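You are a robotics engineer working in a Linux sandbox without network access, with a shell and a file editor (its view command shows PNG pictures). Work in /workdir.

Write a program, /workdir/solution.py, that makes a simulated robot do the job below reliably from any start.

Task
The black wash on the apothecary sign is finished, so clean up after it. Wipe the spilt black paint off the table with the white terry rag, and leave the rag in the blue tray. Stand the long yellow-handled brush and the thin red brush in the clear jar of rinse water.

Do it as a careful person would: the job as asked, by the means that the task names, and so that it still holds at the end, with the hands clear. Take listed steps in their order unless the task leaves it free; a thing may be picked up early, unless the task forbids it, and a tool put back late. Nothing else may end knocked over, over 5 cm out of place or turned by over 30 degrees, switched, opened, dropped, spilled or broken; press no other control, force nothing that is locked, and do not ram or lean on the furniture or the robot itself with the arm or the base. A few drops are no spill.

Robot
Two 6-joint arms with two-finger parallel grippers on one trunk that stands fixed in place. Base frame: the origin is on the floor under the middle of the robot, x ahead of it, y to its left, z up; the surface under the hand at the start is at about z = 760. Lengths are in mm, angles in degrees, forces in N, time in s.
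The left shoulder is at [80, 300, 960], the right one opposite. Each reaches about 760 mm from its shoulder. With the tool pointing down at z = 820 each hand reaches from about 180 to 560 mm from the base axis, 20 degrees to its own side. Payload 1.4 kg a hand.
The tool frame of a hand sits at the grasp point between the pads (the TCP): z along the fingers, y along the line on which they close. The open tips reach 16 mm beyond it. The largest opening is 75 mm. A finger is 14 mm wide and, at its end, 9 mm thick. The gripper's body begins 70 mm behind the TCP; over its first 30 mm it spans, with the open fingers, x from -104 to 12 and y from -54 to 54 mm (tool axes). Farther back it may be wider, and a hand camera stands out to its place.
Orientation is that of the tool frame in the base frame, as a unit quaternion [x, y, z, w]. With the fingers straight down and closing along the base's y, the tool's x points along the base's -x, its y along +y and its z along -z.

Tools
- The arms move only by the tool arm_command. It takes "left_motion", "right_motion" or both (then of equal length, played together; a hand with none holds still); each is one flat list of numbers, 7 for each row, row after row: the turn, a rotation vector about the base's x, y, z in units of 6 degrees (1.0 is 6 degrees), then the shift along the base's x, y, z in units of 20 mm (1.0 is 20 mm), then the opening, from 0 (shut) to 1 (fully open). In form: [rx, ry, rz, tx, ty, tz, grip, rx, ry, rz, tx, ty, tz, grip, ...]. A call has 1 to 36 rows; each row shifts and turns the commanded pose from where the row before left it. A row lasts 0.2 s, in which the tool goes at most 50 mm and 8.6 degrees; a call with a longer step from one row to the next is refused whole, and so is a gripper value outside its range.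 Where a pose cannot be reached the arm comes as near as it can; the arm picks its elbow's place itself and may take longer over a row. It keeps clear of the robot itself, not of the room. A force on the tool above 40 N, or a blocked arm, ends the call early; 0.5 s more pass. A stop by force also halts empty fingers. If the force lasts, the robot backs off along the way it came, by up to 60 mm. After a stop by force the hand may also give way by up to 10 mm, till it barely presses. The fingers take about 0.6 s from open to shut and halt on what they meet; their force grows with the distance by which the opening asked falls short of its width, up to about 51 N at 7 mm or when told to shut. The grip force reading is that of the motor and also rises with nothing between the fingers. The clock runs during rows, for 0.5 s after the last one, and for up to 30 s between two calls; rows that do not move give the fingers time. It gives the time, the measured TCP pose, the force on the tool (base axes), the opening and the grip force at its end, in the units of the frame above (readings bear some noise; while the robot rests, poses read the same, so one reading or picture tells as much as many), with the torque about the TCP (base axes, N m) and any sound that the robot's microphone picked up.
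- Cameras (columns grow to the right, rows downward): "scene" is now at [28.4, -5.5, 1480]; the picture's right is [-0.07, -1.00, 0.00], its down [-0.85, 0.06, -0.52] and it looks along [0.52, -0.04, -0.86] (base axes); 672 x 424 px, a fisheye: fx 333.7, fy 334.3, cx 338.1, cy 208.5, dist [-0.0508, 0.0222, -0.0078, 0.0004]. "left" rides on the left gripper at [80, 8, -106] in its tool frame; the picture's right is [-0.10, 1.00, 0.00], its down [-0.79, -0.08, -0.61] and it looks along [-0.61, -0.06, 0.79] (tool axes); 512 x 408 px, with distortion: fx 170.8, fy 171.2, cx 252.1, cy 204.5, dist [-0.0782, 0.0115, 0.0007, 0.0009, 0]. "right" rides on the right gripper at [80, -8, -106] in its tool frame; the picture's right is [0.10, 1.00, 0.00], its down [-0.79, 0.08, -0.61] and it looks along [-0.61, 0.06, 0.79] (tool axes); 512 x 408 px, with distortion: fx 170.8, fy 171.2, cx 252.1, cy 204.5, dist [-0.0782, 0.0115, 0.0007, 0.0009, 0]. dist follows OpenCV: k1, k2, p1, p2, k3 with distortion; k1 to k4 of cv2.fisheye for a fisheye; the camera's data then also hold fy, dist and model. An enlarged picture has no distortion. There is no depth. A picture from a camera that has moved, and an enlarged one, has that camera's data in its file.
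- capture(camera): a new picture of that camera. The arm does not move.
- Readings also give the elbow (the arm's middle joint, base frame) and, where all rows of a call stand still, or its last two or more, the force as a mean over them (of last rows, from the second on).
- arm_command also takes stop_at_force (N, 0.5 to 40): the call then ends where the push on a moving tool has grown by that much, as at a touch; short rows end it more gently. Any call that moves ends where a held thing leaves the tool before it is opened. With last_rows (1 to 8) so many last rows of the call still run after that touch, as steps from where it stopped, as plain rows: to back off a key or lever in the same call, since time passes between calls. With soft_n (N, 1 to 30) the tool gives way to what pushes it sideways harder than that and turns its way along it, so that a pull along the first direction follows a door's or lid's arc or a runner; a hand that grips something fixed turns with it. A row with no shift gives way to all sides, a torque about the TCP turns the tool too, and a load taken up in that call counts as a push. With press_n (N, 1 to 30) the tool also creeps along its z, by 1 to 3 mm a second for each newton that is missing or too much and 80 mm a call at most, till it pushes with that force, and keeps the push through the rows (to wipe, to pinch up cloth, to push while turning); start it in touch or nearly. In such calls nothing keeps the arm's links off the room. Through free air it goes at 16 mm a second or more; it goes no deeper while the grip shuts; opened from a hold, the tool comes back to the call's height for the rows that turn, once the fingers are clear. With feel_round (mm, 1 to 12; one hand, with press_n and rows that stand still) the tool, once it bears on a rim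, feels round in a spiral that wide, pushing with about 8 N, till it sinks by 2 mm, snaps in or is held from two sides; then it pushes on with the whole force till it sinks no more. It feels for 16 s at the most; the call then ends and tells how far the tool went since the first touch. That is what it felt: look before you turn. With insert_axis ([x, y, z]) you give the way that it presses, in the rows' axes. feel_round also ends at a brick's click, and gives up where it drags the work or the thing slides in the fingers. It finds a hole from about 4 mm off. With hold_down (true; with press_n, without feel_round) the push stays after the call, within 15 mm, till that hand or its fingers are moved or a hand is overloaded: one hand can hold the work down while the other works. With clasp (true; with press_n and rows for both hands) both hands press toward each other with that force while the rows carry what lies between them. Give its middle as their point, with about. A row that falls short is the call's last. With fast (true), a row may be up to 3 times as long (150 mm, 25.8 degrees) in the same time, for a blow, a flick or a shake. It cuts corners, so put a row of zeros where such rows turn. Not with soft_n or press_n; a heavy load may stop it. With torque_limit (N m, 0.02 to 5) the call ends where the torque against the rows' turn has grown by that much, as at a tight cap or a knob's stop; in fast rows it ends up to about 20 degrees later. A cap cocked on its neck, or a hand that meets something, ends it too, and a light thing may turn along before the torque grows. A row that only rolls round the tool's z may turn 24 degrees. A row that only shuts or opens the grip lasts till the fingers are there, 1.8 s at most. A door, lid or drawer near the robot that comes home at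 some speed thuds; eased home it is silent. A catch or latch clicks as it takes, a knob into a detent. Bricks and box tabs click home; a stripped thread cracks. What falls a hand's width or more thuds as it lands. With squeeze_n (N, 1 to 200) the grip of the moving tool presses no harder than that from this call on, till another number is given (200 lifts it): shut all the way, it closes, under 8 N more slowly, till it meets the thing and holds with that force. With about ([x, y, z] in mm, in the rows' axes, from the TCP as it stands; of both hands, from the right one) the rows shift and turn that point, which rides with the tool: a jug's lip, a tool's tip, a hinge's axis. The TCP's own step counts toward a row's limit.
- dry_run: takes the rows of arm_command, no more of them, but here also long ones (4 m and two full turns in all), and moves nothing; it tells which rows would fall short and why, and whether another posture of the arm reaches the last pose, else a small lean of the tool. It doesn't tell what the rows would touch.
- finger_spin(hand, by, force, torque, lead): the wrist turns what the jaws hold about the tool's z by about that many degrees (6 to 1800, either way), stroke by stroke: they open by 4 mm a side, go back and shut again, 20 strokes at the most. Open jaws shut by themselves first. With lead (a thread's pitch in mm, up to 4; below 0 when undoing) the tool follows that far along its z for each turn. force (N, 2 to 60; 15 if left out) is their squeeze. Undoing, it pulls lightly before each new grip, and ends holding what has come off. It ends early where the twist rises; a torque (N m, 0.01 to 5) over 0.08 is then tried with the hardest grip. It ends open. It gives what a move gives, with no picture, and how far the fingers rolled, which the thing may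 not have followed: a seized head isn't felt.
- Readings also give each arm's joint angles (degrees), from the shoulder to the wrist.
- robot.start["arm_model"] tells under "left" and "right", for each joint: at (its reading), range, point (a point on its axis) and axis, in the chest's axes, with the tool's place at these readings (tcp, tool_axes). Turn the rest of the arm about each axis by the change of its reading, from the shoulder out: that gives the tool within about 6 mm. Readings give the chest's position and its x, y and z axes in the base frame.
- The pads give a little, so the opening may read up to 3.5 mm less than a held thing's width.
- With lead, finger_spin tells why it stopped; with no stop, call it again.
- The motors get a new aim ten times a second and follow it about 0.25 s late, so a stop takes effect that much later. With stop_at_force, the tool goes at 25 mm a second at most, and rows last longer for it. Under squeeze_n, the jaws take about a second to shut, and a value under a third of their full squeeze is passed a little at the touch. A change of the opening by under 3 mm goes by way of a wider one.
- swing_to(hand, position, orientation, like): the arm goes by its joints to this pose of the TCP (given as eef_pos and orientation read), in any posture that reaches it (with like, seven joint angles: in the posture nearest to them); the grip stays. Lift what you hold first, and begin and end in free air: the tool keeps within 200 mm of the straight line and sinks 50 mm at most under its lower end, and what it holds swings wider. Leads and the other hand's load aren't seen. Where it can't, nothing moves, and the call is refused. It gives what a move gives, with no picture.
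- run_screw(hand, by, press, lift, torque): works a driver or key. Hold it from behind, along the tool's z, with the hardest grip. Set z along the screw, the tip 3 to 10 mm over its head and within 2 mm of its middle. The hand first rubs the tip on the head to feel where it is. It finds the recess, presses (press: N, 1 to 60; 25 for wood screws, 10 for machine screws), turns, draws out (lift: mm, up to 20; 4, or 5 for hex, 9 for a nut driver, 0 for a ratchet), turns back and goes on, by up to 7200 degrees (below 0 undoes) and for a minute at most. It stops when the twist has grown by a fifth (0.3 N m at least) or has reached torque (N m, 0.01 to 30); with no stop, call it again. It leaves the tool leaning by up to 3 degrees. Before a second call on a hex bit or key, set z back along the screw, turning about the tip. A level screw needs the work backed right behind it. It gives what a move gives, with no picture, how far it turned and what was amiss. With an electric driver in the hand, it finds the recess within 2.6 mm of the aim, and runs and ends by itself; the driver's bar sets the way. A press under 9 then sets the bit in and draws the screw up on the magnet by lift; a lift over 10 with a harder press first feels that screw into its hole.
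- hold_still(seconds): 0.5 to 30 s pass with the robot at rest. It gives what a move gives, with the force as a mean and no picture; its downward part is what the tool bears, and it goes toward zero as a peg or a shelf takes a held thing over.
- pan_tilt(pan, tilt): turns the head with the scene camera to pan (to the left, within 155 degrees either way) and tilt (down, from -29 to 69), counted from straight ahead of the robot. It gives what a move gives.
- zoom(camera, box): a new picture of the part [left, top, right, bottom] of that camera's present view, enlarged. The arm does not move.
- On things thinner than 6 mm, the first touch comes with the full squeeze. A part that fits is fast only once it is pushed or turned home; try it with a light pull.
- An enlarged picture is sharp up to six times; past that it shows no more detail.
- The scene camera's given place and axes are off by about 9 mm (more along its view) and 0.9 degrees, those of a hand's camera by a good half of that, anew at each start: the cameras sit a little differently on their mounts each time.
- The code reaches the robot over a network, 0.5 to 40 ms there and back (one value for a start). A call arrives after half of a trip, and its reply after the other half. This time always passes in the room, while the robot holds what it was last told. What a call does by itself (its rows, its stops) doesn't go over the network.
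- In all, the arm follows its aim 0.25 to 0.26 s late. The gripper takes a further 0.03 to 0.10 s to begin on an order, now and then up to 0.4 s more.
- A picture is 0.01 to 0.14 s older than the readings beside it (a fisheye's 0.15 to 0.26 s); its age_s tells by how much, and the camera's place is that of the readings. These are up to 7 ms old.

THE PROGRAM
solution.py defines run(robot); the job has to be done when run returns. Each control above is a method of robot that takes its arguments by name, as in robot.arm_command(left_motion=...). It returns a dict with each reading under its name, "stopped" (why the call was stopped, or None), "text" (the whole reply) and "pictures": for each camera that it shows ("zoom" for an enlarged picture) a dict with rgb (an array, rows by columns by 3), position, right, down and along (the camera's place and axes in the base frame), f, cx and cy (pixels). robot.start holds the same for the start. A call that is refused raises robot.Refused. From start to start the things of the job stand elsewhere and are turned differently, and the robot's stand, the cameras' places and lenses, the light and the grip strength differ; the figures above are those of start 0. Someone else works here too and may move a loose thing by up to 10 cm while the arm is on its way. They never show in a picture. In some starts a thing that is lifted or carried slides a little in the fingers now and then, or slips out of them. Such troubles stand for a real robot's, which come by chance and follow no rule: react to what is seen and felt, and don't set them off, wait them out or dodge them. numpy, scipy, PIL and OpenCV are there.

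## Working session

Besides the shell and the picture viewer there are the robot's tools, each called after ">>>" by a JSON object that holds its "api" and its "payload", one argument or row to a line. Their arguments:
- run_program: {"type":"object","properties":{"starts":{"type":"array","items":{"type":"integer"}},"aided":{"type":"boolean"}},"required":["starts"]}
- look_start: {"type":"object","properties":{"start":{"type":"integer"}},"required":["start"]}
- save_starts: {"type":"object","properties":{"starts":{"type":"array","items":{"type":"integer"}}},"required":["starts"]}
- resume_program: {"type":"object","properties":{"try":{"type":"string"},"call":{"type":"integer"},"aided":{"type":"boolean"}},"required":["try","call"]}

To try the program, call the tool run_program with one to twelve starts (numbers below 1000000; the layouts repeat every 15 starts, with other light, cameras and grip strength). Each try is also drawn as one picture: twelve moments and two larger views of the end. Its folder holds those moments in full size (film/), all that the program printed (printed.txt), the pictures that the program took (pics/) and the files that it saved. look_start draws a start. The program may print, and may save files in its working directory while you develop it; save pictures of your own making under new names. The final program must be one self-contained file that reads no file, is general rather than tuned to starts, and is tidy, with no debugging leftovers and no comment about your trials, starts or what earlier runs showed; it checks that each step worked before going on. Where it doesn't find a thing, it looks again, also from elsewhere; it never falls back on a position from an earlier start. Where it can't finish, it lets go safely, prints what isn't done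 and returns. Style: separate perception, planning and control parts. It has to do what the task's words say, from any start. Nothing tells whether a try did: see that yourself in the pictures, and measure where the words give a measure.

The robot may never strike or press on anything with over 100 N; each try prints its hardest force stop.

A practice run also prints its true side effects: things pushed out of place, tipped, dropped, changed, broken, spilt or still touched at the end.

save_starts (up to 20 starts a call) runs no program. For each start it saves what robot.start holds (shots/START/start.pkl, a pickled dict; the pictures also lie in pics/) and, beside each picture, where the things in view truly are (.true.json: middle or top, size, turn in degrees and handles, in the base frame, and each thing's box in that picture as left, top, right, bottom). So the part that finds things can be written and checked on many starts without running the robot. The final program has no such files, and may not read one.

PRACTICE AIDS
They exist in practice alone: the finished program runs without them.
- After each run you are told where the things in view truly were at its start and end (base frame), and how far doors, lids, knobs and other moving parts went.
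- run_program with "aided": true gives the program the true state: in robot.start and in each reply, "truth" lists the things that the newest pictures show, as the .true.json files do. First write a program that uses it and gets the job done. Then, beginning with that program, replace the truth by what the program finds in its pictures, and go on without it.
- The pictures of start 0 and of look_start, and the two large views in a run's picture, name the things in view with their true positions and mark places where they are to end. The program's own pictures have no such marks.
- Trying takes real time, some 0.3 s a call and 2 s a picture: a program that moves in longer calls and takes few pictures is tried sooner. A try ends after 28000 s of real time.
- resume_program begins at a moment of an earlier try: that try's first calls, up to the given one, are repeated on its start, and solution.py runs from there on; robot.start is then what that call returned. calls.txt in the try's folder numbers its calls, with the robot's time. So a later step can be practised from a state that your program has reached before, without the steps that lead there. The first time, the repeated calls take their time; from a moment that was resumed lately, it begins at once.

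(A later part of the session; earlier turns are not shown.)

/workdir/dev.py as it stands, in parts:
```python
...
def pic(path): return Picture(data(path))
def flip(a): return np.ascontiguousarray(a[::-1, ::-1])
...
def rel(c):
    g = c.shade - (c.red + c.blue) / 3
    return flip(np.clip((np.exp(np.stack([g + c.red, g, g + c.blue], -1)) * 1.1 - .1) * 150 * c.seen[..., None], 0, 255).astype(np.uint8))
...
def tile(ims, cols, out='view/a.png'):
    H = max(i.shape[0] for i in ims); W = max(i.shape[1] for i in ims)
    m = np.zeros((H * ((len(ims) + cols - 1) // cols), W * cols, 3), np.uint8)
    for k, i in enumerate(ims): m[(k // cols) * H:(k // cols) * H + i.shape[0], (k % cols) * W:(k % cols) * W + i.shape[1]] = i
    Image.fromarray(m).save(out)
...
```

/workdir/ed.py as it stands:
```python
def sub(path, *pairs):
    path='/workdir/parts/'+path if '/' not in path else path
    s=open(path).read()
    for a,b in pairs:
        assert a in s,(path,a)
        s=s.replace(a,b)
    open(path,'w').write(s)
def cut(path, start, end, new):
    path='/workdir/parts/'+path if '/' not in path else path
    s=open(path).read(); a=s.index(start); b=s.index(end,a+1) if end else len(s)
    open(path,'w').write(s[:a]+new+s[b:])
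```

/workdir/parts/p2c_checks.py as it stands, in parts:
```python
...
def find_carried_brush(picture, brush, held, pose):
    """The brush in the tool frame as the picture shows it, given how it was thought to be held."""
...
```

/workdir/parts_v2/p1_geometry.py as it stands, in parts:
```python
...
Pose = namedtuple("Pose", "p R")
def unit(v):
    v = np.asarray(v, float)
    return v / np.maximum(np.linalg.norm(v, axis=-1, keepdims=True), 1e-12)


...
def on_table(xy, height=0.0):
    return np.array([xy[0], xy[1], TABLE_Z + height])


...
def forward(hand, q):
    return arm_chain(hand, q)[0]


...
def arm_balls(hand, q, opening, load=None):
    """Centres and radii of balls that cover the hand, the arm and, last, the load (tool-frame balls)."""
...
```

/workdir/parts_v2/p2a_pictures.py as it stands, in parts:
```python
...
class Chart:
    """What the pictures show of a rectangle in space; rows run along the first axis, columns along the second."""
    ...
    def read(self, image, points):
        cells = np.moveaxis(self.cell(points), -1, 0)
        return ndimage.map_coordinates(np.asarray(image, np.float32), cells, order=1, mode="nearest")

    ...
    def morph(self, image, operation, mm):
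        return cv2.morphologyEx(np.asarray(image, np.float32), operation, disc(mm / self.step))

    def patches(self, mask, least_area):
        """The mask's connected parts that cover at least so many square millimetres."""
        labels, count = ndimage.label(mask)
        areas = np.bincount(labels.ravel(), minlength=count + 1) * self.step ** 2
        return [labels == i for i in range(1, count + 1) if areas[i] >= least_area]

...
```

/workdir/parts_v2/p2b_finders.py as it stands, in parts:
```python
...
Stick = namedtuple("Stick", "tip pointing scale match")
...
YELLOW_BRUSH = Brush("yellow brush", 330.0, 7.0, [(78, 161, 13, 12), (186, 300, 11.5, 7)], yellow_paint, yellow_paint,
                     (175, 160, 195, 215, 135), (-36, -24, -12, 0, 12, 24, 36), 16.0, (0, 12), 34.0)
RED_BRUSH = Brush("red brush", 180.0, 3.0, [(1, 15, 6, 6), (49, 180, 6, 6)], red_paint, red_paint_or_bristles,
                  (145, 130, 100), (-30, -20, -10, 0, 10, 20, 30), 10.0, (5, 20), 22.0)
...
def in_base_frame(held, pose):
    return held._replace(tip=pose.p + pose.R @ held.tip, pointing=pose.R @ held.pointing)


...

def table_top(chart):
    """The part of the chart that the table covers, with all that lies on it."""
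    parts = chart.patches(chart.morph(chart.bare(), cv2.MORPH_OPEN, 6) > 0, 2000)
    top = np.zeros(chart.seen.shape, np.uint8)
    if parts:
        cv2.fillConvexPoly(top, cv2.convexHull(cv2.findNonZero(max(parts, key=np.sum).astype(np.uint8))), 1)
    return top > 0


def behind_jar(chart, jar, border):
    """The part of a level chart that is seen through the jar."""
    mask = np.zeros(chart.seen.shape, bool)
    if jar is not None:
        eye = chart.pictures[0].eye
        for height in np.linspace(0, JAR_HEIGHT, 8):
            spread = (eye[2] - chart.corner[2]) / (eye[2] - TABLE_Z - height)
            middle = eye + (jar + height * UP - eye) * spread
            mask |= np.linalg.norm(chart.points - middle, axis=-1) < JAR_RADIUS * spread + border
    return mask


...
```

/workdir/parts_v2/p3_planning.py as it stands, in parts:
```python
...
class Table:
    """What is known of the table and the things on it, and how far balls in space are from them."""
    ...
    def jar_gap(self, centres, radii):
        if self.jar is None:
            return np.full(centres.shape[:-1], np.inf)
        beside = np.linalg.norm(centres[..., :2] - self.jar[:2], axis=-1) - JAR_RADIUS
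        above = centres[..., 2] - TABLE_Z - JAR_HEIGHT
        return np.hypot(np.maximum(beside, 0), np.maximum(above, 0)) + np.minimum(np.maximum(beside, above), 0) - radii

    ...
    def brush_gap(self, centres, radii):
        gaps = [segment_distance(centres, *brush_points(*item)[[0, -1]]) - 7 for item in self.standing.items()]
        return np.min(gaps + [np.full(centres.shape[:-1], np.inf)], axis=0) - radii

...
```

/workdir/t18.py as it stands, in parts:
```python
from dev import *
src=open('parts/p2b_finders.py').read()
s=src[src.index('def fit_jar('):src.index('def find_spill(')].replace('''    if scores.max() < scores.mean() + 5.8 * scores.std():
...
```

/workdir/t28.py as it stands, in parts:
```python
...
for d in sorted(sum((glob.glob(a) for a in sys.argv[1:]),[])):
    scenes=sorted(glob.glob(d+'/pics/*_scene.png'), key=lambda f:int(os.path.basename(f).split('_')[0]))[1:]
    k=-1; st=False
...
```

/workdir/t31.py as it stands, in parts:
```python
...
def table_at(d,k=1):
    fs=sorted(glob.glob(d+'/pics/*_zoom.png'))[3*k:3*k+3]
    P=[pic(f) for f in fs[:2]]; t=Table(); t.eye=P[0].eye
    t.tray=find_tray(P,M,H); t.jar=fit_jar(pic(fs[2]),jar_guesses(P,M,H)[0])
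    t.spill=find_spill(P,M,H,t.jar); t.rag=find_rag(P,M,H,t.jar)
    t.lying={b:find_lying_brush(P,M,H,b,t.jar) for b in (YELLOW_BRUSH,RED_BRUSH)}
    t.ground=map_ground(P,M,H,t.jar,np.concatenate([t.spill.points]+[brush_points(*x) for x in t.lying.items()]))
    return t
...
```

View /workdir/view/a.png

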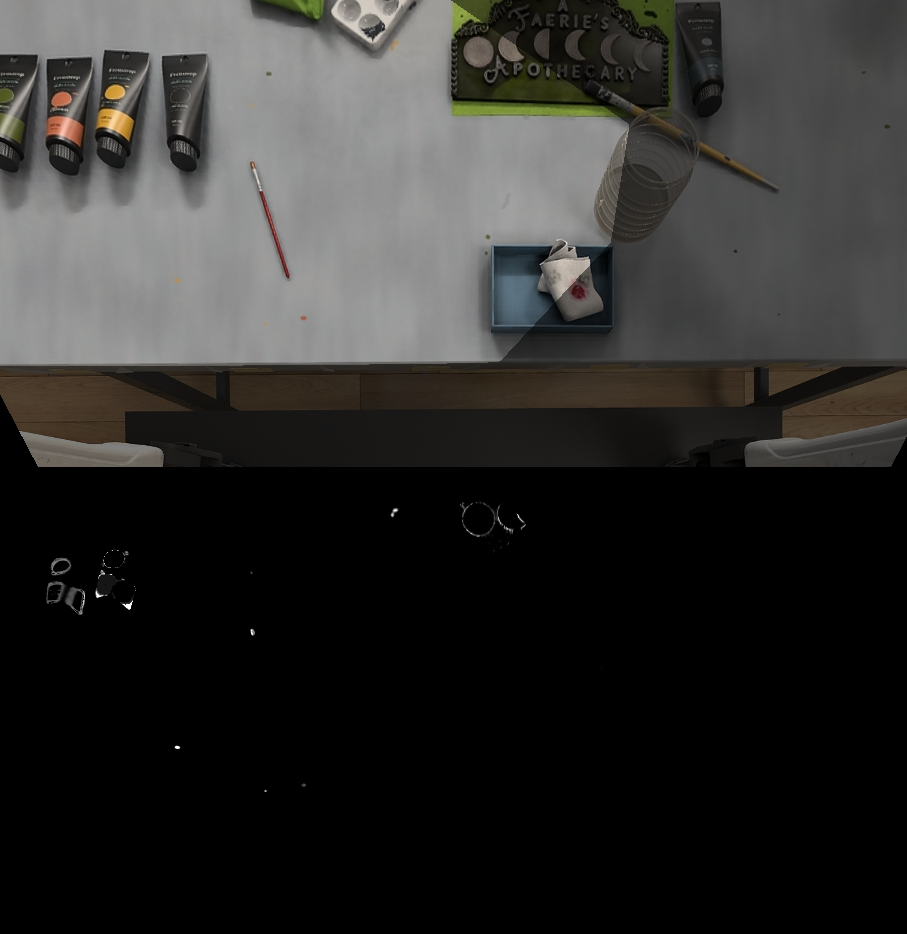

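```bash
cd /workdir && python - <<'E'
exec(open('ed.py').read())
cut('p2b_finders.py','def table_top','def behind_jar','''def table_top(chart):
    """The part of the chart that the table covers, with all that lies on it; things may cut the bare part in two."""
    parts = chart.patches(chart.morph(chart.bare(), cv2.MORPH_OPEN, 6) > 0, 2000)
    top = np.zeros(chart.seen.shape, np.uint8)
    if parts:
        bare = np.any([part for part in parts if part.sum() > 0.06 * max(map(np.sum, parts))], axis=0)
        cv2.fillConvexPoly(top, cv2.convexHull(cv2.findNonZero(bare.astype(np.uint8))), 1)
    return top > 0


''')
E
cat > t33.py <<'E'
from dev import *
import re
M,H=[470,20],[350,680]
for d in sorted(glob.glob('runs/020_*')+glob.glob('runs/019_*')):
    zs=sorted(glob.glob(d+'/pics/*_zoom.png')); ns=[int(z.split('/')[-1][:3]) for z in zs]
    sc={int(z.split('/')[-1][:3]) for z in glob.glob(d+'/pics/*_scene.png')}
    out=[]
    for i,n in enumerate(ns[:-1]):
        if n-1 in sc and ns[i+1]==n+1 and i>0:
            c=Chart([pic(zs[i]),pic(zs[i+1])],on_table(M),H,3.0)
            parts=c.patches(c.morph(c.bare(), cv2.MORPH_OPEN, 6) > 0, 2000); a=sorted([p.sum() for p in parts],reverse=True)
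            t=table_top(c); out.append(f'{n}:{t.mean():.2f}({(a[1] if len(a)>1 else 0)/a[0]:.3f}) x0 {c.points[t][:,0].min():.0f}')
    print(d[5:],' '.join(out))
E
python t33.py
```

```text
019_start15 14:0.86(0.018) x0 210 100:0.86(0.013) x0 210
019_start17 14:0.88(0.020) x0 207 108:0.88(0.004) x0 207
019_start20 14:0.81(0.018) x0 249 104:0.80(0.000) x0 252
019_start22 14:0.78(0.014) x0 255 103:0.78(0.000) x0 255
019_start37 14:0.78(0.015) x0 258 101:0.78(0.011) x0 258
019_start38 14:0.83(0.018) x0 234 104:0.83(0.000) x0 234
019_start50 14:0.82(0.015) x0 243 88:0.82(0.304) x0 243 93:0.63(0.021) x0 243 116:0.82(0.000) x0 243
019_start8 14:0.79(0.013) x0 264 101:0.79(0.000) x0 264
020_start28 14:0.80(0.015) x0 246 101:0.80(0.000) x0 246 117:0.66(0.129) x0 183 122:0.73(0.035) x0 156 127:0.79(0.023) x0 153 150:0.80(0.000) x0 246 185:0.80(0.000) x0 246
020_start29 14:0.78(0.013) x0 267 92:0.78(0.009) x0 267 129:0.78(0.009) x0 267 162:0.78(0.009) x0 267
020_start31 14:0.82(0.018) x0 246 102:0.82(0.000) x0 246 135:0.82(0.000) x0 246 171:0.82(0.000) x0 246
020_start32 14:0.90(0.020) x0 177 105:0.90(0.005) x0 177 139:0.90(0.004) x0 177 170:0.90(0.004) x0 177 204:0.90(0.005) x0 177
020_start33 14:0.60(0.122) x0 120 101:0.78(0.087) x0 120 135:0.60(0.051) x0 120 151:0.77(0.411) x0 120 157:0.60(0.051) x0 120 172:0.77(0.427) x0 120 178:0.60(0.038) x0 120 192:0.77(0.427) x0 120 198:0.60(0.051) x0 120 230:0.60(0.051) x0 120 264:0.60(0.051) x0 120 297:0.60(0.050) x0 120
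020_start34 14:0.89(0.023) x0 195 105:0.89(0.006) x0 192 142:0.89(0.006) x0 192 171:0.89(0.006) x0 195 206:0.89(0.006) x0 192
020_start36 14:0.87(0.016) x0 207 98:0.87(0.000) x0 207 132:0.87(0.000) x0 207 167:0.87(0.000) x0 207
020_start39 14:0.88(0.019) x0 198 98:0.88(0.004) x0 198 133:0.88(0.004) x0 198 141:0.88(0.635) x0 198 145:0.88(0.004) x0 198 179:0.88(0.004) x0 198
020_start41 14:0.81(0.016) x0 246 101:0.81(0.005) x0 246 136:0.81(0.005) x0 246 174:0.81(0.005) x0 246
020_start42 14:0.78(0.020) x0 273 102:0.78(0.020) x0 273 123:0.78(0.837) x0 273 127:0.78(0.884) x0 273 144:0.78(0.534) x0 273 150:0.78(0.543) x0 270 155:0.77(0.021) x0 276 171:0.78(0.255) x0 183 176:0.78(0.538) x0 273 210:0.78(0.542) x0 273 240:0.78(0.542) x0 273 271:0.78(0.541) x0 273
020_start45 14:0.86(0.018) x0 207 104:0.86(0.010) x0 207 140:0.86(0.010) x0 210 174:0.86(0.010) x0 210
020_start53 14:0.77(0.012) x0 276 103:0.77(0.012) x0 276 139:0.77(0.011) x0 276 175:0.77(0.012) x0 276
```

```bash
cd /workdir && cat > t34.py <<'E'
from dev import *
M,H=[470,20],[350,680]
ims=[]
for d,n in (('020_start33',14),('020_start33',101),('020_start42',144),('020_start39',141)):
    c=Chart([pic(f'runs/{d}/pics/{k:03d}_zoom.png') for k in (n,n+1)],on_table(M),H,2.0)
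    im=rel(c); im[~flip(table_top(c))]//=3; ims.append(im)
tile(ims,2)
E
python t34.py
```

```text
(no output)
```

View /workdir/view/a.png

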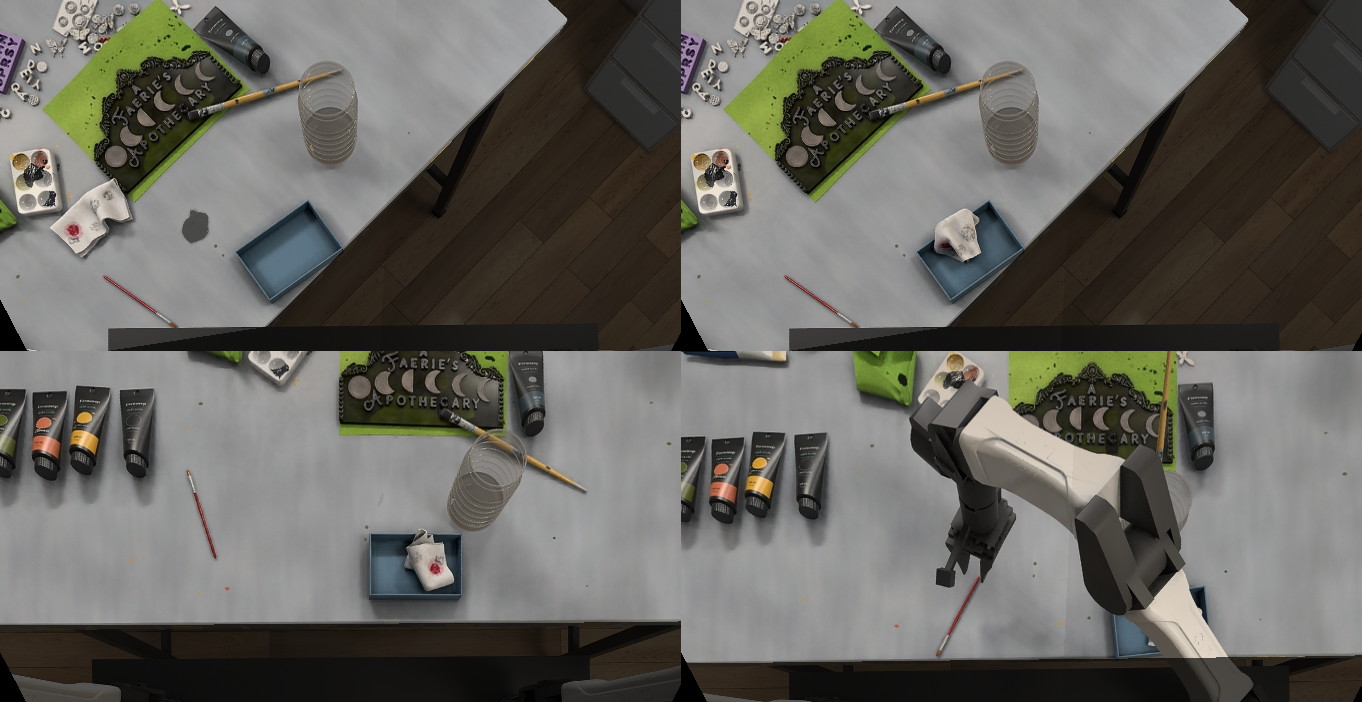

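```bash
cd /workdir && cat > t35.py <<'E'
from dev import *
import re, ast
def vec(s): return np.array(s.split(),float)
for d in sorted(glob.glob(sys.argv[1] if len(sys.argv)>1 else 'runs/0[12][09]_*')):
    if not os.path.exists(d+'/log.txt') or '010_' in d: continue
    T={}; brush=None; jar0=None; on=False; ys=None
    for l in open(d+'/log.txt'):
        m=re.match(r'\s+truth ([a-z ]+) (\{.*)',l)
        if m:
            T[m.group(1)]=ast.literal_eval(m.group(2))
            if on:
                J=T['water jar']; worst=max(worst,J['tilt']); moved=max(moved,np.linalg.norm(np.array(J['centre'][:2])-jar0))
                if brush=='red': ymoved=max(ymoved,np.linalg.norm(np.array(T['flat paint brush']['centre'])-y0))
        m=re.search(r'fit_jar -> \[([^\]]*)\]',l)
        if m: jar=vec(m.group(1))
        m=re.search(r'find_standing_brush yellow brush -> Stick\(tip \[([^\]]*)\] dir \[([^\]]*)\]',l)
        if m: ys=Stick(vec(m.group(1)),unit(vec(m.group(2))),1,1)
        m=re.search(r'plan_stand (\w+) brush .* -> Move\((\w+) cost (\S+) p \[([^\]]*)\] q \[([^\]]*)\]',l)
        if m:
            brush,hand,cost,q=m.group(1),m.group(2),float(m.group(3)),vec(m.group(5))
            on=True; jar0=np.array(T['water jar']['centre'][:2]); worst=moved=ymoved=0; y0=np.array(T['flat paint brush']['centre'])
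        m=re.search(r'lower at \[([^\]]*)\].*lag \[([^\]]*)\]',l)
        if m and on: lag=vec(m.group(2)); at=vec(m.group(1)); tr=dict(T)
        if on and l.startswith('== survey'):
            on=False; t=Table(); t.jar=jar; B=RED_BRUSH if brush=='red' else YELLOW_BRUSH
            if brush=='red' and ys: t.standing={YELLOW_BRUSH:ys}
            c,r=arm_balls(hand,q,B.release); P=forward(hand,q)
            g=t.brush_gap(c,r); j=t.jar_gap(c,r)
            name='detail brush' if brush=='red' else 'flat paint brush'
            print(d[5:].ljust(12),brush[0],hand[0],f'cost {cost:5.2f} z {P.p[2]:.0f} gaps brush {min(g.min(),99):3.0f}(#{g.argmin():2d}) jar {j.min():3.0f}(#{j.argmin():2d}) zaxis',(P.R[:,2]*100).round(),'xz %3.0f'%(100*P.R[2,0]),'lag',lag.round(),'jarerr',(jar[:2]-jar0).round(),'c-jar',(np.array(tr[name]['centre'])-[*jar0,760]).round(),f'| tilt {worst} moved {moved:.0f} y {ymoved:.0f}', '<<<' if worst>1 or moved>2 else '')
E
python t35.py
```

```text
020_start28  y r cost  0.54 z 960 gaps brush  99(# 0) jar  59(# 1) zaxis [ 77.  59. -23.] xz -97 lag [2. 1. 5.] jarerr [-4. 19.] c-jar [ 15.   2. 171.] | tilt 0 moved 0 y 0 
020_start28  r l cost  2.91 z 935 gaps brush  13(# 0) jar  19(#17) zaxis [ 35. -91.  20.] xz -94 lag [2. 4. 1.] jarerr [-4. 19.] c-jar [ 13.   9. 107.] | tilt 0 moved 0 y 8 
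020_start29  y r cost  0.39 z 956 gaps brush  99(# 0) jar  54(# 1) zaxis [ 61.  72. -32.] xz -95 lag [ 1.  1. 12.] jarerr [19. -7.] c-jar [ 31.  -6. 168.] | tilt 0 moved 0 y 0 
020_start29  r l cost  3.70 z 916 gaps brush  18(# 2) jar  12(# 4) zaxis [ 13. -97.  18.] xz -97 lag [ 2.  4. 12.] jarerr [19. -7.] c-jar [ 36. -14. 132.] | tilt 3 moved 4 y 15 <<<
020_start31  y r cost  0.45 z 978 gaps brush  99(# 0) jar  71(#17) zaxis [ 75.  58. -32.] xz -95 lag [-1.  4. -8.] jarerr [-6.  9.] c-jar [ 15.   3. 195.] | tilt 0 moved 0 y 0 
020_start31  r l cost  2.62 z 926 gaps brush  19(# 2) jar  25(# 4) zaxis [ 11. -99.   6.] xz -99 lag [-0.  1. 10.] jarerr [-5.  9.] c-jar [  2.   8. 121.] | tilt 0 moved 0 y 1 
020_start32  y r cost  0.40 z 984 gaps brush  99(# 0) jar  58(#17) zaxis [ 62.  73. -27.] xz -96 lag [-1. -1.  0.] jarerr [-16.  -6.] c-jar [ 12.   1. 177.] | tilt 0 moved 0 y 0 
020_start32  r r cost  0.85 z 936 gaps brush  24(# 1) jar  35(# 1) zaxis [ 63.  74. -25.] xz -96 lag [2. 1. 2.] jarerr [-15.  -6.] c-jar [  4.   1. 113.] | tilt 0 moved 0 y 3 
020_start33  y l cost  0.37 z 961 gaps brush  99(# 0) jar  47(#17) zaxis [ 30. -95.  -9.] xz -99 lag [ 2. -3.  8.] jarerr [-26.  -3.] c-jar [ -9. -11. 195.] | tilt 0 moved 0 y 0 
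020_start33  r l cost  0.99 z 920 gaps brush  32(# 9) jar  20(# 1) zaxis [ 30. -92. -27.] xz -96 lag [ 2. -4.  8.] jarerr [-26.  -3.] c-jar [-22.  -7. 125.] | tilt 0 moved 0 y 0 
020_start34  y r cost  1.87 z 978 gaps brush  99(# 0) jar  26(#15) zaxis [ 23.  91. -35.] xz  92 lag [-0. -0.  1.] jarerr [-5.  5.] c-jar [ 16.  20. 188.] | tilt 0 moved 0 y 0 
020_start34  r r cost  2.30 z 918 gaps brush  26(# 0) jar  15(# 1) zaxis [ 59.  74. -31.] xz -94 lag [-0.  1.  1.] jarerr [-5.  5.] c-jar [  2.   9. 120.] | tilt 0 moved 0 y 2 
020_start36  y r cost  0.46 z 950 gaps brush  99(# 0) jar  50(# 1) zaxis [ 61.  73. -31.] xz -95 lag [ 2.  2. 12.] jarerr [20.  4.] c-jar [ 31.   3. 167.] | tilt 0 moved 0 y 0 
020_start36  r l cost  2.38 z 923 gaps brush  14(# 4) jar  22(#12) zaxis [-11. -99.  -3.] xz -100 lag [ 0. -3. 16.] jarerr [21.  4.] c-jar [ 20. -12. 101.] | tilt 4 moved 7 y 11 <<<
020_start39  y r cost  0.51 z 961 gaps brush  99(# 0) jar  57(#17) zaxis [ 64.  74. -22.] xz -97 lag [1. 1. 7.] jarerr [ 7. -6.] c-jar [ 23.  -2. 169.] | tilt 0 moved 0 y 0 
020_start39  r r cost  1.72 z 926 gaps brush  27(# 1) jar  26(# 1) zaxis [ 65.  75. -10.] xz -98 lag [1. 2. 3.] jarerr [ 7. -6.] c-jar [ 18.  -4. 107.] | tilt 0 moved 0 y 5 
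020_start41  y r cost  0.46 z 1000 gaps brush  99(# 0) jar  78(#17) zaxis [ 62.  73. -27.] xz -96 lag [-0.  2.  3.] jarerr [-5.  7.] c-jar [ 17.   8. 177.] | tilt 0 moved 1 y 0 
020_start41  r l cost  1.15 z 937 gaps brush  20(# 2) jar  37(# 0) zaxis [ 10. -99.  -9.] xz -99 lag [ 2.  3. 10.] jarerr [-4.  7.] c-jar [  2.   0. 108.] | tilt 0 moved 0 y 11 
020_start42  y r cost  0.42 z 933 gaps brush  99(# 0) jar  31(# 1) zaxis [ 62.  73. -27.] xz -95 lag [1. 1. 6.] jarerr [24. 16.] c-jar [ 31.   1. 167.] | tilt 0 moved 0 y 0 
020_start42  r r cost  2.50 z 916 gaps brush  40(# 1) jar  15(# 0) zaxis [ 63.  70. -35.] xz -94 lag [ 1. -0.  2.] jarerr [24. 17.] c-jar [ 18.   3. 108.] | tilt 0 moved 0 y 6 
020_start45  y r cost  0.47 z 951 gaps brush  99(# 0) jar  49(# 1) zaxis [ 73.  57. -37.] xz -92 lag [0. 0. 0.] jarerr [21.  4.] c-jar [ 17.  -5. 170.] | tilt 0 moved 0 y 0 
020_start45  r l cost  2.73 z 923 gaps brush  26(#12) jar  23(# 0) zaxis [ 29. -89. -34.] xz -94 lag [-4. -3. 18.] jarerr [21.  5.] c-jar [ 27. -20.  92.] | tilt 2 moved 14 y 15 <<<
020_start53  y r cost  0.35 z 939 gaps brush  99(# 0) jar  37(# 1) zaxis [ 62.  73. -30.] xz -95 lag [ 1. -0.  8.] jarerr [ 30. -11.] c-jar [ 34.  -5. 168.] | tilt 0 moved 0 y 0 
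020_start53  r l cost  2.69 z 927 gaps brush  21(# 0) jar  22(# 4) zaxis [ 33. -93.  18.] xz -97 lag [1. 1. 4.] jarerr [ 31. -11.] c-jar [ 29. -10.  93.] | tilt 3 moved 3 y 17 <<<
```

```bash
cd /workdir && awk '/== stand_brush/{c++} c==2' runs/020_start45/log.txt | grep -v terry | cut -c1-260 | head -50
```

```text
== stand_brush left
== hold_over_jar left
    plan_stand red brush Stick(tip [142.8   0.   38.1] dir [98.5  0.  17.4] az 0 scale 1.02 match 0.99) -> Move(left cost 2.56 p [ 382.7 -230.4  932.1] q [-50.4  42.7  87.2 -21.1 -33.7   4.8])
    plan_route -> array(3, 6)
     truth detail brush {'centre': [392.0, -229.0, 1004.0], 'yaw': 137.0, 'tilt': 85, 'foot_top_z': [915.0, 1093.0]}
  #131 t=208 left travel at [ 386.8 -231.9 1089.9] tipz 1085.6 lag [-1.9  3.4  2.8] [-0.1  0.4  0.6] w 3.4 F [-4.0, 5.9, -1.8]
== look_at_hold left
  #132 zoom {'camera': 'scene', 'box': [376, 107, 544, 274]}
    find_carried_brush red brush Stick(tip [142.8   0.   38.1] dir [98.5  0.  17.4] az 0 scale 1.02 match 0.99) -> Stick(tip [158.2  18.5  10.5] dir [99.4  2.9 10.6] az 2 scale 1.0 match 0.95)
    plan_stand red brush Stick(tip [158.2  18.5  10.5] dir [99.4  2.9 10.6] az 2 scale 1.0 match 0.95) -> Move(left cost 2.73 p [ 370.4 -268.7  922.6] q [-58.3  45.5  81.  -15.9 -12.8   3.1])
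  #133 capture {'camera': 'scene'}
    has_moved -> False
     truth detail brush {'centre': [385.0, -270.0, 1009.0], 'yaw': 114.0, 'tilt': 78, 'foot_top_z': [920.0, 1097.0]}
  #134 t=209 left glide at [ 373.1 -278.8 1098.2] tipz 1092.8 lag [-1.5  3.   5.6] [-0.4 -0.3  0. ] w 3.4 F [-6.4, 11.0, -5.8]
     truth detail brush {'centre': [380.0, -263.0, 924.0], 'yaw': 115.0, 'tilt': 76, 'foot_top_z': [837.0, 1012.0]}
  #135 t=211 left glide at [ 370.4 -276.1 1014.9] tipz 1009.1 lag [-2.5  0.5 -9.7] [1.2 0.6 0.1] w 3.4 F [6.1, -9.7, 1.7]
  #136 capture {'camera': 'scene'}
    has_moved -> False
== look_at_hold left
  #137 zoom {'camera': 'scene', 'box': [393, 142, 525, 274]}
    find_carried_brush red brush Stick(tip [158.2  18.5  10.5] dir [99.4  2.9 10.6] az 2 scale 1.0 match 0.95) -> None
     truth detail brush {'centre': [379.0, -260.0, 872.0], 'yaw': 114.0, 'tilt': 77, 'foot_top_z': [784.0, 960.0]}
  #138 t=213 left glide at [ 369.2 -271.7  961.2] tipz 955.7 lag [-2.  -0.4  4.6] [0.  0.  0.2] w 3.4 F [-0.2, -1.1, 1.9]
     truth detail brush {'centre': [379.0, -260.0, 869.0], 'yaw': 114.0, 'tilt': 78, 'foot_top_z': [781.0, 957.0]}
     truth detail brush {'centre': [378.0, -259.0, 862.0], 'yaw': 114.0, 'tilt': 78, 'foot_top_z': [774.0, 950.0]}
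     truth detail brush {'centre': [379.0, -258.0, 856.0], 'yaw': 115.0, 'tilt': 78, 'foot_top_z': [768.0, 944.0]}
     truth flat paint brush {'centre': [391.0, -214.0, 905.0], 'yaw': -145.0, 'tilt': 58, 'foot_top_z': [762.0, 1048.0]}
     truth water jar {'centre': [353.0, -241.0, 825.0], 'yaw': -42.0, 'tilt': 0, 'foot_top_z': [760.0, 890.0]}
     truth detail brush {'centre': [379.0, -259.0, 852.0], 'yaw': 115.0, 'tilt': 78, 'foot_top_z': [763.0, 940.0]}
     truth flat paint brush {'centre': [392.0, -215.0, 905.0], 'yaw': -145.0, 'tilt': 58, 'foot_top_z': [762.0, 1048.0]}
     truth water jar {'centre': [354.0, -241.0, 825.0], 'yaw': -42.0, 'tilt': 0, 'foot_top_z': [760.0, 890.0]}
     truth detail brush {'centre': [380.0, -260.0, 852.0], 'yaw': 115.0, 'tilt': 78, 'foot_top_z': [763.0, 940.0]}
  #143 t=217 left lower at [ 370.4 -270.4  940. ] tipz 934.8 lag [-3.7 -3.4 18.4] [-1.7 -0.4 -0.2] w 3.4 F [-1.0, 0.5, 4.2]
     truth flat paint brush {'centre': [396.0, -213.0, 904.0], 'yaw': -146.0, 'tilt': 56, 'foot_top_z': [764.0, 1044.0]}
     truth water jar {'centre': [356.0, -240.0, 826.0], 'yaw': -42.0, 'tilt': 2, 'foot_top_z': [759.0, 893.0]}
     truth detail brush {'centre': [380.0, -260.0, 852.0], 'yaw': 113.0, 'tilt': 78, 'foot_top_z': [764.0, 941.0]}
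  #144 t=218 left let_go at [ 370.7 -270.5  937.2] tipz 932.0 lag [-3.4 -3.5 15.6] [-1.7 -0.4 -0.2] w 22.3 F [-0.7, 0.9, 2.4]
     truth flat paint brush {'centre': [396.0, -202.0, 905.0], 'yaw': -129.0, 'tilt': 58, 'foot_top_z': [762.0, 1048.0]}
     truth water jar {'centre': [367.0, -238.0, 825.0], 'yaw': -27.0, 'tilt': 0, 'foot_top_z': [760.0, 890.0]}
     truth detail brush {'centre': [376.0, -263.0, 849.0], 'yaw': 76.0, 'tilt': 72, 'foot_top_z': [763.0, 935.0]}
  #145 t=220 left glide at [ 353.5 -212.8  961.2] tipz 955.5 lag [-1.8 -3.6 -3.5] [-0.2  0.6  0.5] w 22.4 F [2.9, -6.1, -1.0]
== survey
    plan_route -> array(3, 6)
  #146 t=228 left travel at [ 86.4 607.2 946. ] tipz 930.1 lag [-0.3  1.9 -2.5] [-0.5 -0.3 -0.1] w 22.4 F [0.8, 3.7, 0.4]
  #147 capture {'camera': 'scene'}
  #148 zoom {'camera': 'scene', 'box': [102, 91, 366, 355]}
  #149 zoom {'camera': 'scene', 'box': [309, 91, 573, 355]}
== locate_jar [., .]
    jar_guesses -> [[ 384. -228.  760.]]
  #150 zoom {'camera': 'scene', 'box': [383, 173, 490, 280]}
```

```bash
cd /workdir && cat > t36.py <<'E'
from dev import *
import re, ast
def vec(s): return np.array(s.split(),float)
def cases():
  for d in sorted(glob.glob('runs/01[3-9]_*')+glob.glob('runs/0[2-9]*')):
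    if not os.path.exists(d+'/log.txt'): continue
    zs=sorted(glob.glob(d+'/pics/*_zoom.png')); k=-1; T={}; fresh=False; hp=None
    hands=sorted(p for p in glob.glob(d+'/pics/*_left.png')+glob.glob(d+'/pics/*_right.png') if '/000_' not in p); kh=-1
    for l in open(d+'/log.txt'):
        m=re.match(r'\s+truth ([a-z ]+) (\{.*)',l)
        if m: T[m.group(1)]=ast.literal_eval(m.group(2))
        if re.search(r'#\d+ zoom',l): k+=1
        if re.search(r"capture \{'camera': '(left|right)'",l): kh+=1
        m=re.search(r'find_handle (\w+) brush Stick\(tip \[([^\]]*)\] dir \[([^\]]*)\].* -> \[\[([^\]]*)\]',l)
        if m: hp=(hands[kh] if kh<len(hands) else None,Stick(vec(m.group(2)),unit(vec(m.group(3))),1,1),vec(m.group(4)))
        m=re.search(r'grip at \[([^\]]*)\] tipz (\S+)',l)
        if m: gp=(vec(m.group(1)),float(m.group(2)))
        m=re.search(r'== take_brush .* q \[([^\]]*)\]',l)
        if m: gq=vec(m.group(1))
        m=re.search(r'fit_jar -> \[([^\]]*)\]',l)
        if m: jar=vec(m.group(1))
        m=re.search(r'plan_stand (\w+) brush Stick\(tip \[([^\]]*)\] dir \[([^\]]*)\].* -> Move\((\w+) cost (\S+) p \[([^\]]*)\] q \[([^\]]*)\]',l)
        if m: brush,hand,q=m.group(1),m.group(4),vec(m.group(7)); held=Stick(vec(m.group(2)),unit(vec(m.group(3))),1,1)
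        if l.startswith('== take_brush'): fresh=True
        m=re.search(r'travel at \[([^\]]*)\].*lag \[([^\]]*)\] \[([^\]]*)\]',l)
        if m: at,rot=vec(m.group(1)),vec(m.group(3))
        if 'find_carried_brush' in l and fresh and k<len(zs):
            fresh=False; B=RED_BRUSH if brush=='red' else YELLOW_BRUSH
            pose=Pose(at,Rotation.from_rotvec(np.radians(rot)).as_matrix()@forward(hand,q).R)
            t=T['detail brush' if brush=='red' else 'flat paint brush']
            yield dict(d=d,B=B,hand=hand,pose=pose,held=held,pic=zs[k],jar=jar,tjar=np.array(T['water jar']['centre'][:2]+[760]),true=np.array(t['centre']),tilt=t['tilt'],hp=hp,gp=gp,gq=gq,ok='None' not in l.split('->')[-1])
def centre(B,held,pose):
    s=in_base_frame(held,pose); return s.tip-0.5*B.length*s.pointing
if __name__=='__main__':
    C=list(cases()); out=[]
    for c in C:
        B=c['B']; f=find_carried_brush(pic(c['pic']),B,c['held'],c['pose'])
        if f is None: print(c['d'],B,'None'); continue
        pre=c['true']-centre(B,c['held'],c['pose']); je=c['jar']-c['tjar']; post=c['true']-centre(B,f,c['pose'])+je
        c.update(pre=pre,je=je,post=post); out.append(c)
        print(c['d'][5:].ljust(12),B.name[0],c['hand'][0],'pre',pre.round(),'jarerr',je[:2].round(),'rel pre',(pre+je)[:2].round(),'post',post.round(),'flip %d'%np.sign(c['held'].pointing[0]),'grip tipz',c['gp'][1])
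    pickle.dump([{**c,'B':c['B'].name,'pose':tuple(c['pose']),'held':tuple(c['held']),'hp':c['hp'] and (c['hp'][0],tuple(c['hp'][1]),c['hp'][2])} for c in out],open('exp/carried.pkl','wb'))
    for n in ('yellow brush','red brush'):
        S=[c for c in out if c['B'].name==n]
        for key,f in (('pre',lambda c:c['pre']),('je',lambda c:c['je']),('relpre',lambda c:c['pre']+c['je']),('post',lambda c:c['post'])):
            v=np.array([f(c) for c in S]); print(n,len(S),key,v.mean(0),v.std(0))
E
python t36.py | tail -70
```

```text
014_start1   r l pre [ 1.  6. -1.] jarerr [-13.   2.] rel pre [-12.   8.] post [-4.  3. 10.] flip 1 grip tipz 760.0
014_start11  y r pre [-3.  2. -6.] jarerr [-2.  6.] rel pre [-5.  8.] post [ 4. -4.  5.] flip 1 grip tipz 763.3
014_start11  r l pre [ -4. -12.  -6.] jarerr [-2.  6.] rel pre [-6. -6.] post [ 2. -1.  4.] flip 1 grip tipz 760.5
014_start13  y r pre [ 9.  6. -1.] jarerr [-3. 10.] rel pre [ 6. 16.] post [ 5. -3. -1.] flip 1 grip tipz 765.6
014_start13  r l pre [  5.   1. -10.] jarerr [-3. 10.] rel pre [ 2. 11.] post [ 3. -0.  3.] flip 1 grip tipz 762.3
014_start14  y r pre [ -9.   2. -16.] jarerr [ -3. -13.] rel pre [-12. -11.] post [ 4. -3.  0.] flip 1 grip tipz 761.1
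014_start14  r l pre [ 10.   6. -28.] jarerr [ -3. -13.] rel pre [ 7. -7.] post [ 16. -10. -12.] flip 1 grip tipz 761.6
014_start8   y r pre [-5. -1. 14.] jarerr [22. -5.] rel pre [17. -6.] post [ 12.  -7. -12.] flip 1 grip tipz 760.0
014_start8   r l pre [-6. -2. -9.] jarerr [22. -5.] rel pre [16. -7.] post [ 14.  -9. -11.] flip 1 grip tipz 760.0
014_start9   y r pre [ 4. -2.  5.] jarerr [ 7. -4.] rel pre [11. -6.] post [ 8. -3. -5.] flip 1 grip tipz 763.9
014_start9   r r pre [ 2. -1. -0.] jarerr [ 7. -4.] rel pre [ 9. -5.] post [ 8. -3. -5.] flip 1 grip tipz 767.8
015_start15  y r pre [-5.  1. 30.] jarerr [13. 16.] rel pre [ 8. 17.] post [-5.  5. 17.] flip 1 grip tipz 753.9
015_start15  r l pre [  9.  10. -27.] jarerr [13. 16.] rel pre [22. 26.] post [15. -7. -9.] flip 1 grip tipz 762.0
015_start16  y r pre [-3.  4.  2.] jarerr [-9.  4.] rel pre [-12.   8.] post [-6.  6.  9.] flip 1 grip tipz 759.9
015_start16  r l pre [2. 6. 1.] jarerr [-9.  4.] rel pre [-7. 10.] post [-2.  3.  5.] flip 1 grip tipz 759.9
015_start17  y r pre [ 6. -1.  7.] jarerr [4. 6.] rel pre [10.  5.] post [ 3. -2.  2.] flip 1 grip tipz 760.8
015_start19  y r pre [ -8.   0. -11.] jarerr [ -9. -10.] rel pre [-17. -10.] post [-4.  3. 11.] flip -1 grip tipz 759.7
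015_start19  r r pre [ -0.  -5. -15.] jarerr [ -9. -10.] rel pre [ -9. -15.] post [ 4. -2.  0.] flip 1 grip tipz 763.0
015_start20  y r pre [ 4. -1. 11.] jarerr [ 0. 14.] rel pre [ 4. 13.] post [0. 4. 7.] flip 1 grip tipz 763.3
015_start20  r l pre [  2.  -0. -19.] jarerr [ 0. 14.] rel pre [ 2. 14.] post [ 5. -1.  2.] flip 1 grip tipz 762.2
015_start21  y r pre [ -7.   3. -14.] jarerr [-7. -3.] rel pre [-14.   0.] post [-0. -1. 10.] flip 1 grip tipz 761.8
015_start21  r l pre [  4.   5. -16.] jarerr [-7. -3.] rel pre [-3.  2.] post [ 4. -4.  2.] flip 1 grip tipz 761.1
015_start22  y r pre [ -6.   2. -15.] jarerr [  4. -14.] rel pre [ -2. -12.] post [ 8. -7.  0.] flip 1 grip tipz 762.0
015_start22  r l pre [ 10.  -1. -31.] jarerr [  4. -14.] rel pre [ 14. -15.] post [ 17. -15. -17.] flip 1 grip tipz 762.2
015_start23  y r pre [-6.  0.  9.] jarerr [10. -3.] rel pre [ 4. -3.] post [ 7. -2. -7.] flip 1 grip tipz 759.6
015_start23  r l pre [-4. -2. -5.] jarerr [ 9. -3.] rel pre [ 5. -5.] post [ 8. -3. -4.] flip 1 grip tipz 759.9
017_start15  y r pre [-6.  2. 32.] jarerr [13. 16.] rel pre [ 7. 18.] post [-6.  6. 18.] flip 1 grip tipz 754.1
017_start15  r l pre [  9.  11. -26.] jarerr [13. 16.] rel pre [22. 27.] post [14. -6. -9.] flip 1 grip tipz 762.5
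017_start17  y r pre [ 5. -1.  5.] jarerr [4. 6.] rel pre [9. 5.] post [ 3. -3. -1.] flip 1 grip tipz 761.7
017_start17  r r pre [ 4.  1. -0.] jarerr [4. 6.] rel pre [8. 7.] post [ 4. -2. -0.] flip 1 grip tipz 765.6
017_start22  y r pre [ -5.   2. -11.] jarerr [  4. -14.] rel pre [ -1. -12.] post [ 8. -6.  2.] flip 1 grip tipz 762.2
017_start22  r l pre [ 10.   1. -29.] jarerr [  4. -14.] rel pre [ 14. -13.] post [ 17. -14. -14.] flip 1 grip tipz 761.8
017_start27  y r pre [4. 2. 0.] jarerr [14. -4.] rel pre [18. -2.] post [ 17.  -9. -12.] flip 1 grip tipz 765.0
017_start27  r r pre [ 6.  6. 13.] jarerr [14. -4.] rel pre [20.  2.] post [11. -5. -5.] flip 1 grip tipz 763.7
017_start35  y r pre [  1.  -1. -10.] jarerr [  1. -14.] rel pre [  2. -15.] post [ 10.  -6. -10.] flip 1 grip tipz 763.9
017_start35  r l pre [ 2. -5. -6.] jarerr [  1. -14.] rel pre [  3. -19.] post [ 12.  -8. -14.] flip 1 grip tipz 761.7
017_start38  y r pre [-4. -1. 16.] jarerr [-11.  19.] rel pre [-15.  18.] post [-12.   6.  13.] flip 1 grip tipz 760.4
017_start38  r l pre [-2. -4. 19.] jarerr [-11.  20.] rel pre [-13.  16.] post [-14.   8.  19.] flip 1 grip tipz 759.8
020_start28  y r pre [8. 2. 5.] jarerr [-4. 19.] rel pre [ 4. 21.] post [1. 0. 1.] flip 1 grip tipz 766.4
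020_start28  r l pre [  4.   1. -17.] jarerr [-4. 19.] rel pre [ 0. 20.] post [2. 1. 3.] flip 1 grip tipz 763.0
020_start29  y r pre [-6.  1. -1.] jarerr [19. -7.] rel pre [13. -6.] post [13. -6. -3.] flip 1 grip tipz 761.4
020_start29  r l pre [17. -0. -9.] jarerr [19. -7.] rel pre [36. -7.] post [ 28. -15. -20.] flip 1 grip tipz 763.8
020_start31  y r pre [-1.  4. 10.] jarerr [-6.  9.] rel pre [-7. 13.] post [-5.  6.  7.] flip 1 grip tipz 761.2
020_start31  r l pre [ 3.  5. 11.] jarerr [-5.  9.] rel pre [-2. 14.] post [-3.  5.  7.] flip 1 grip tipz 760.9
020_start32  y r pre [  2.  -1. -16.] jarerr [-16.  -6.] rel pre [-14.  -7.] post [-2.  1.  7.] flip 1 grip tipz 761.9
020_start32  r r pre [ 2.  1. -7.] jarerr [-15.  -6.] rel pre [-13.  -5.] post [-2.  1.  6.] flip 1 grip tipz 765.3
020_start33  y l pre [-2. -2.  3.] jarerr [-26.  -3.] rel pre [-28.  -5.] post [-21.  -2.  26.] flip 1 grip tipz 759.4
020_start33  r l pre [ 2. -3. 22.] jarerr [-26.  -3.] rel pre [-24.  -6.] post [-21.  -2.  25.] flip 1 grip tipz 763.1
020_start34  y r pre [-7.  3.  4.] jarerr [-5.  5.] rel pre [-12.   8.] post [-7.  5.  4.] flip -1 grip tipz 759.5
020_start34  r r pre [-0. -2. 25.] jarerr [-5.  5.] rel pre [-5.  3.] post [-8.  6. 11.] flip 1 grip tipz 764.5
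020_start36  y r pre [-1.  1. 15.] jarerr [20.  4.] rel pre [19.  5.] post [ 14.  -2. -14.] flip 1 grip tipz 762.1
020_start36  r l pre [  3.   5. -13.] jarerr [21.  4.] rel pre [24.  9.] post [ 17.  -5. -20.] flip 1 grip tipz 761.7
020_start39  y r pre [ 3. -2. -3.] jarerr [ 7. -6.] rel pre [10. -8.] post [ 7. -7. -1.] flip 1 grip tipz 764.2
020_start39  r r pre [ 2. -1. -4.] jarerr [ 7. -6.] rel pre [ 9. -7.] post [ 8. -7. -6.] flip 1 grip tipz 765.0
020_start41  y r pre [-3.  3. -6.] jarerr [-5.  7.] rel pre [-8. 10.] post [ 1.  1. 12.] flip 1 grip tipz 763.6
020_start41  r l pre [-3.  0. -8.] jarerr [-4.  7.] rel pre [-7.  7.] post [1. 1. 8.] flip 1 grip tipz 760.2
020_start42  y r pre [ 9.  2. 25.] jarerr [24. 16.] rel pre [33. 18.] post [15. -2.  1.] flip 1 grip tipz 765.8
020_start42  r r pre [ 6.  6. 11.] jarerr [24. 17.] rel pre [30. 23.] post [15. -2. -6.] flip 1 grip tipz 763.5
020_start45  y r pre [-4.  2. 31.] jarerr [21.  4.] rel pre [17.  6.] post [-0. -2. -0.] flip 1 grip tipz 754.8
020_start45  r l pre [ 11.  11. -28.] jarerr [21.  5.] rel pre [32. 16.] post [ 20. -12. -23.] flip 1 grip tipz 762.6
020_start53  y r pre [-4. -1. 12.] jarerr [ 30. -11.] rel pre [ 26. -12.] post [ 19. -11. -14.] flip 1 grip tipz 760.3
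020_start53  r l pre [ -4.  -1. -21.] jarerr [ 31. -11.] rel pre [ 27. -12.] post [ 24. -14. -20.] flip 1 grip tipz 760.8
yellow brush 38 pre [-1.4  1.3  3.3] [ 5.1  2.4 12.8]
yellow brush 38 je [2.8 1.  0. ] [11.8  9.6  0. ]
yellow brush 38 relpre [1.3 2.3 3.3] [13.1 10.1 12.8]
yellow brush 38 post [ 2.2 -1.3  2.5] [8.2 4.5 9.2]
red brush 37 pre [ 2.6  1.2 -6.4] [ 5.7  5.1 14.5]
red brush 37 je [2.8 1.  0. ] [12.   9.8  0. ]
red brush 37 relpre [ 5.4  2.2 -6.4] [14.1 12.2 14.5]
red brush 37 post [ 6.3 -3.5 -2.3] [10.1  5.8 11.2]
```

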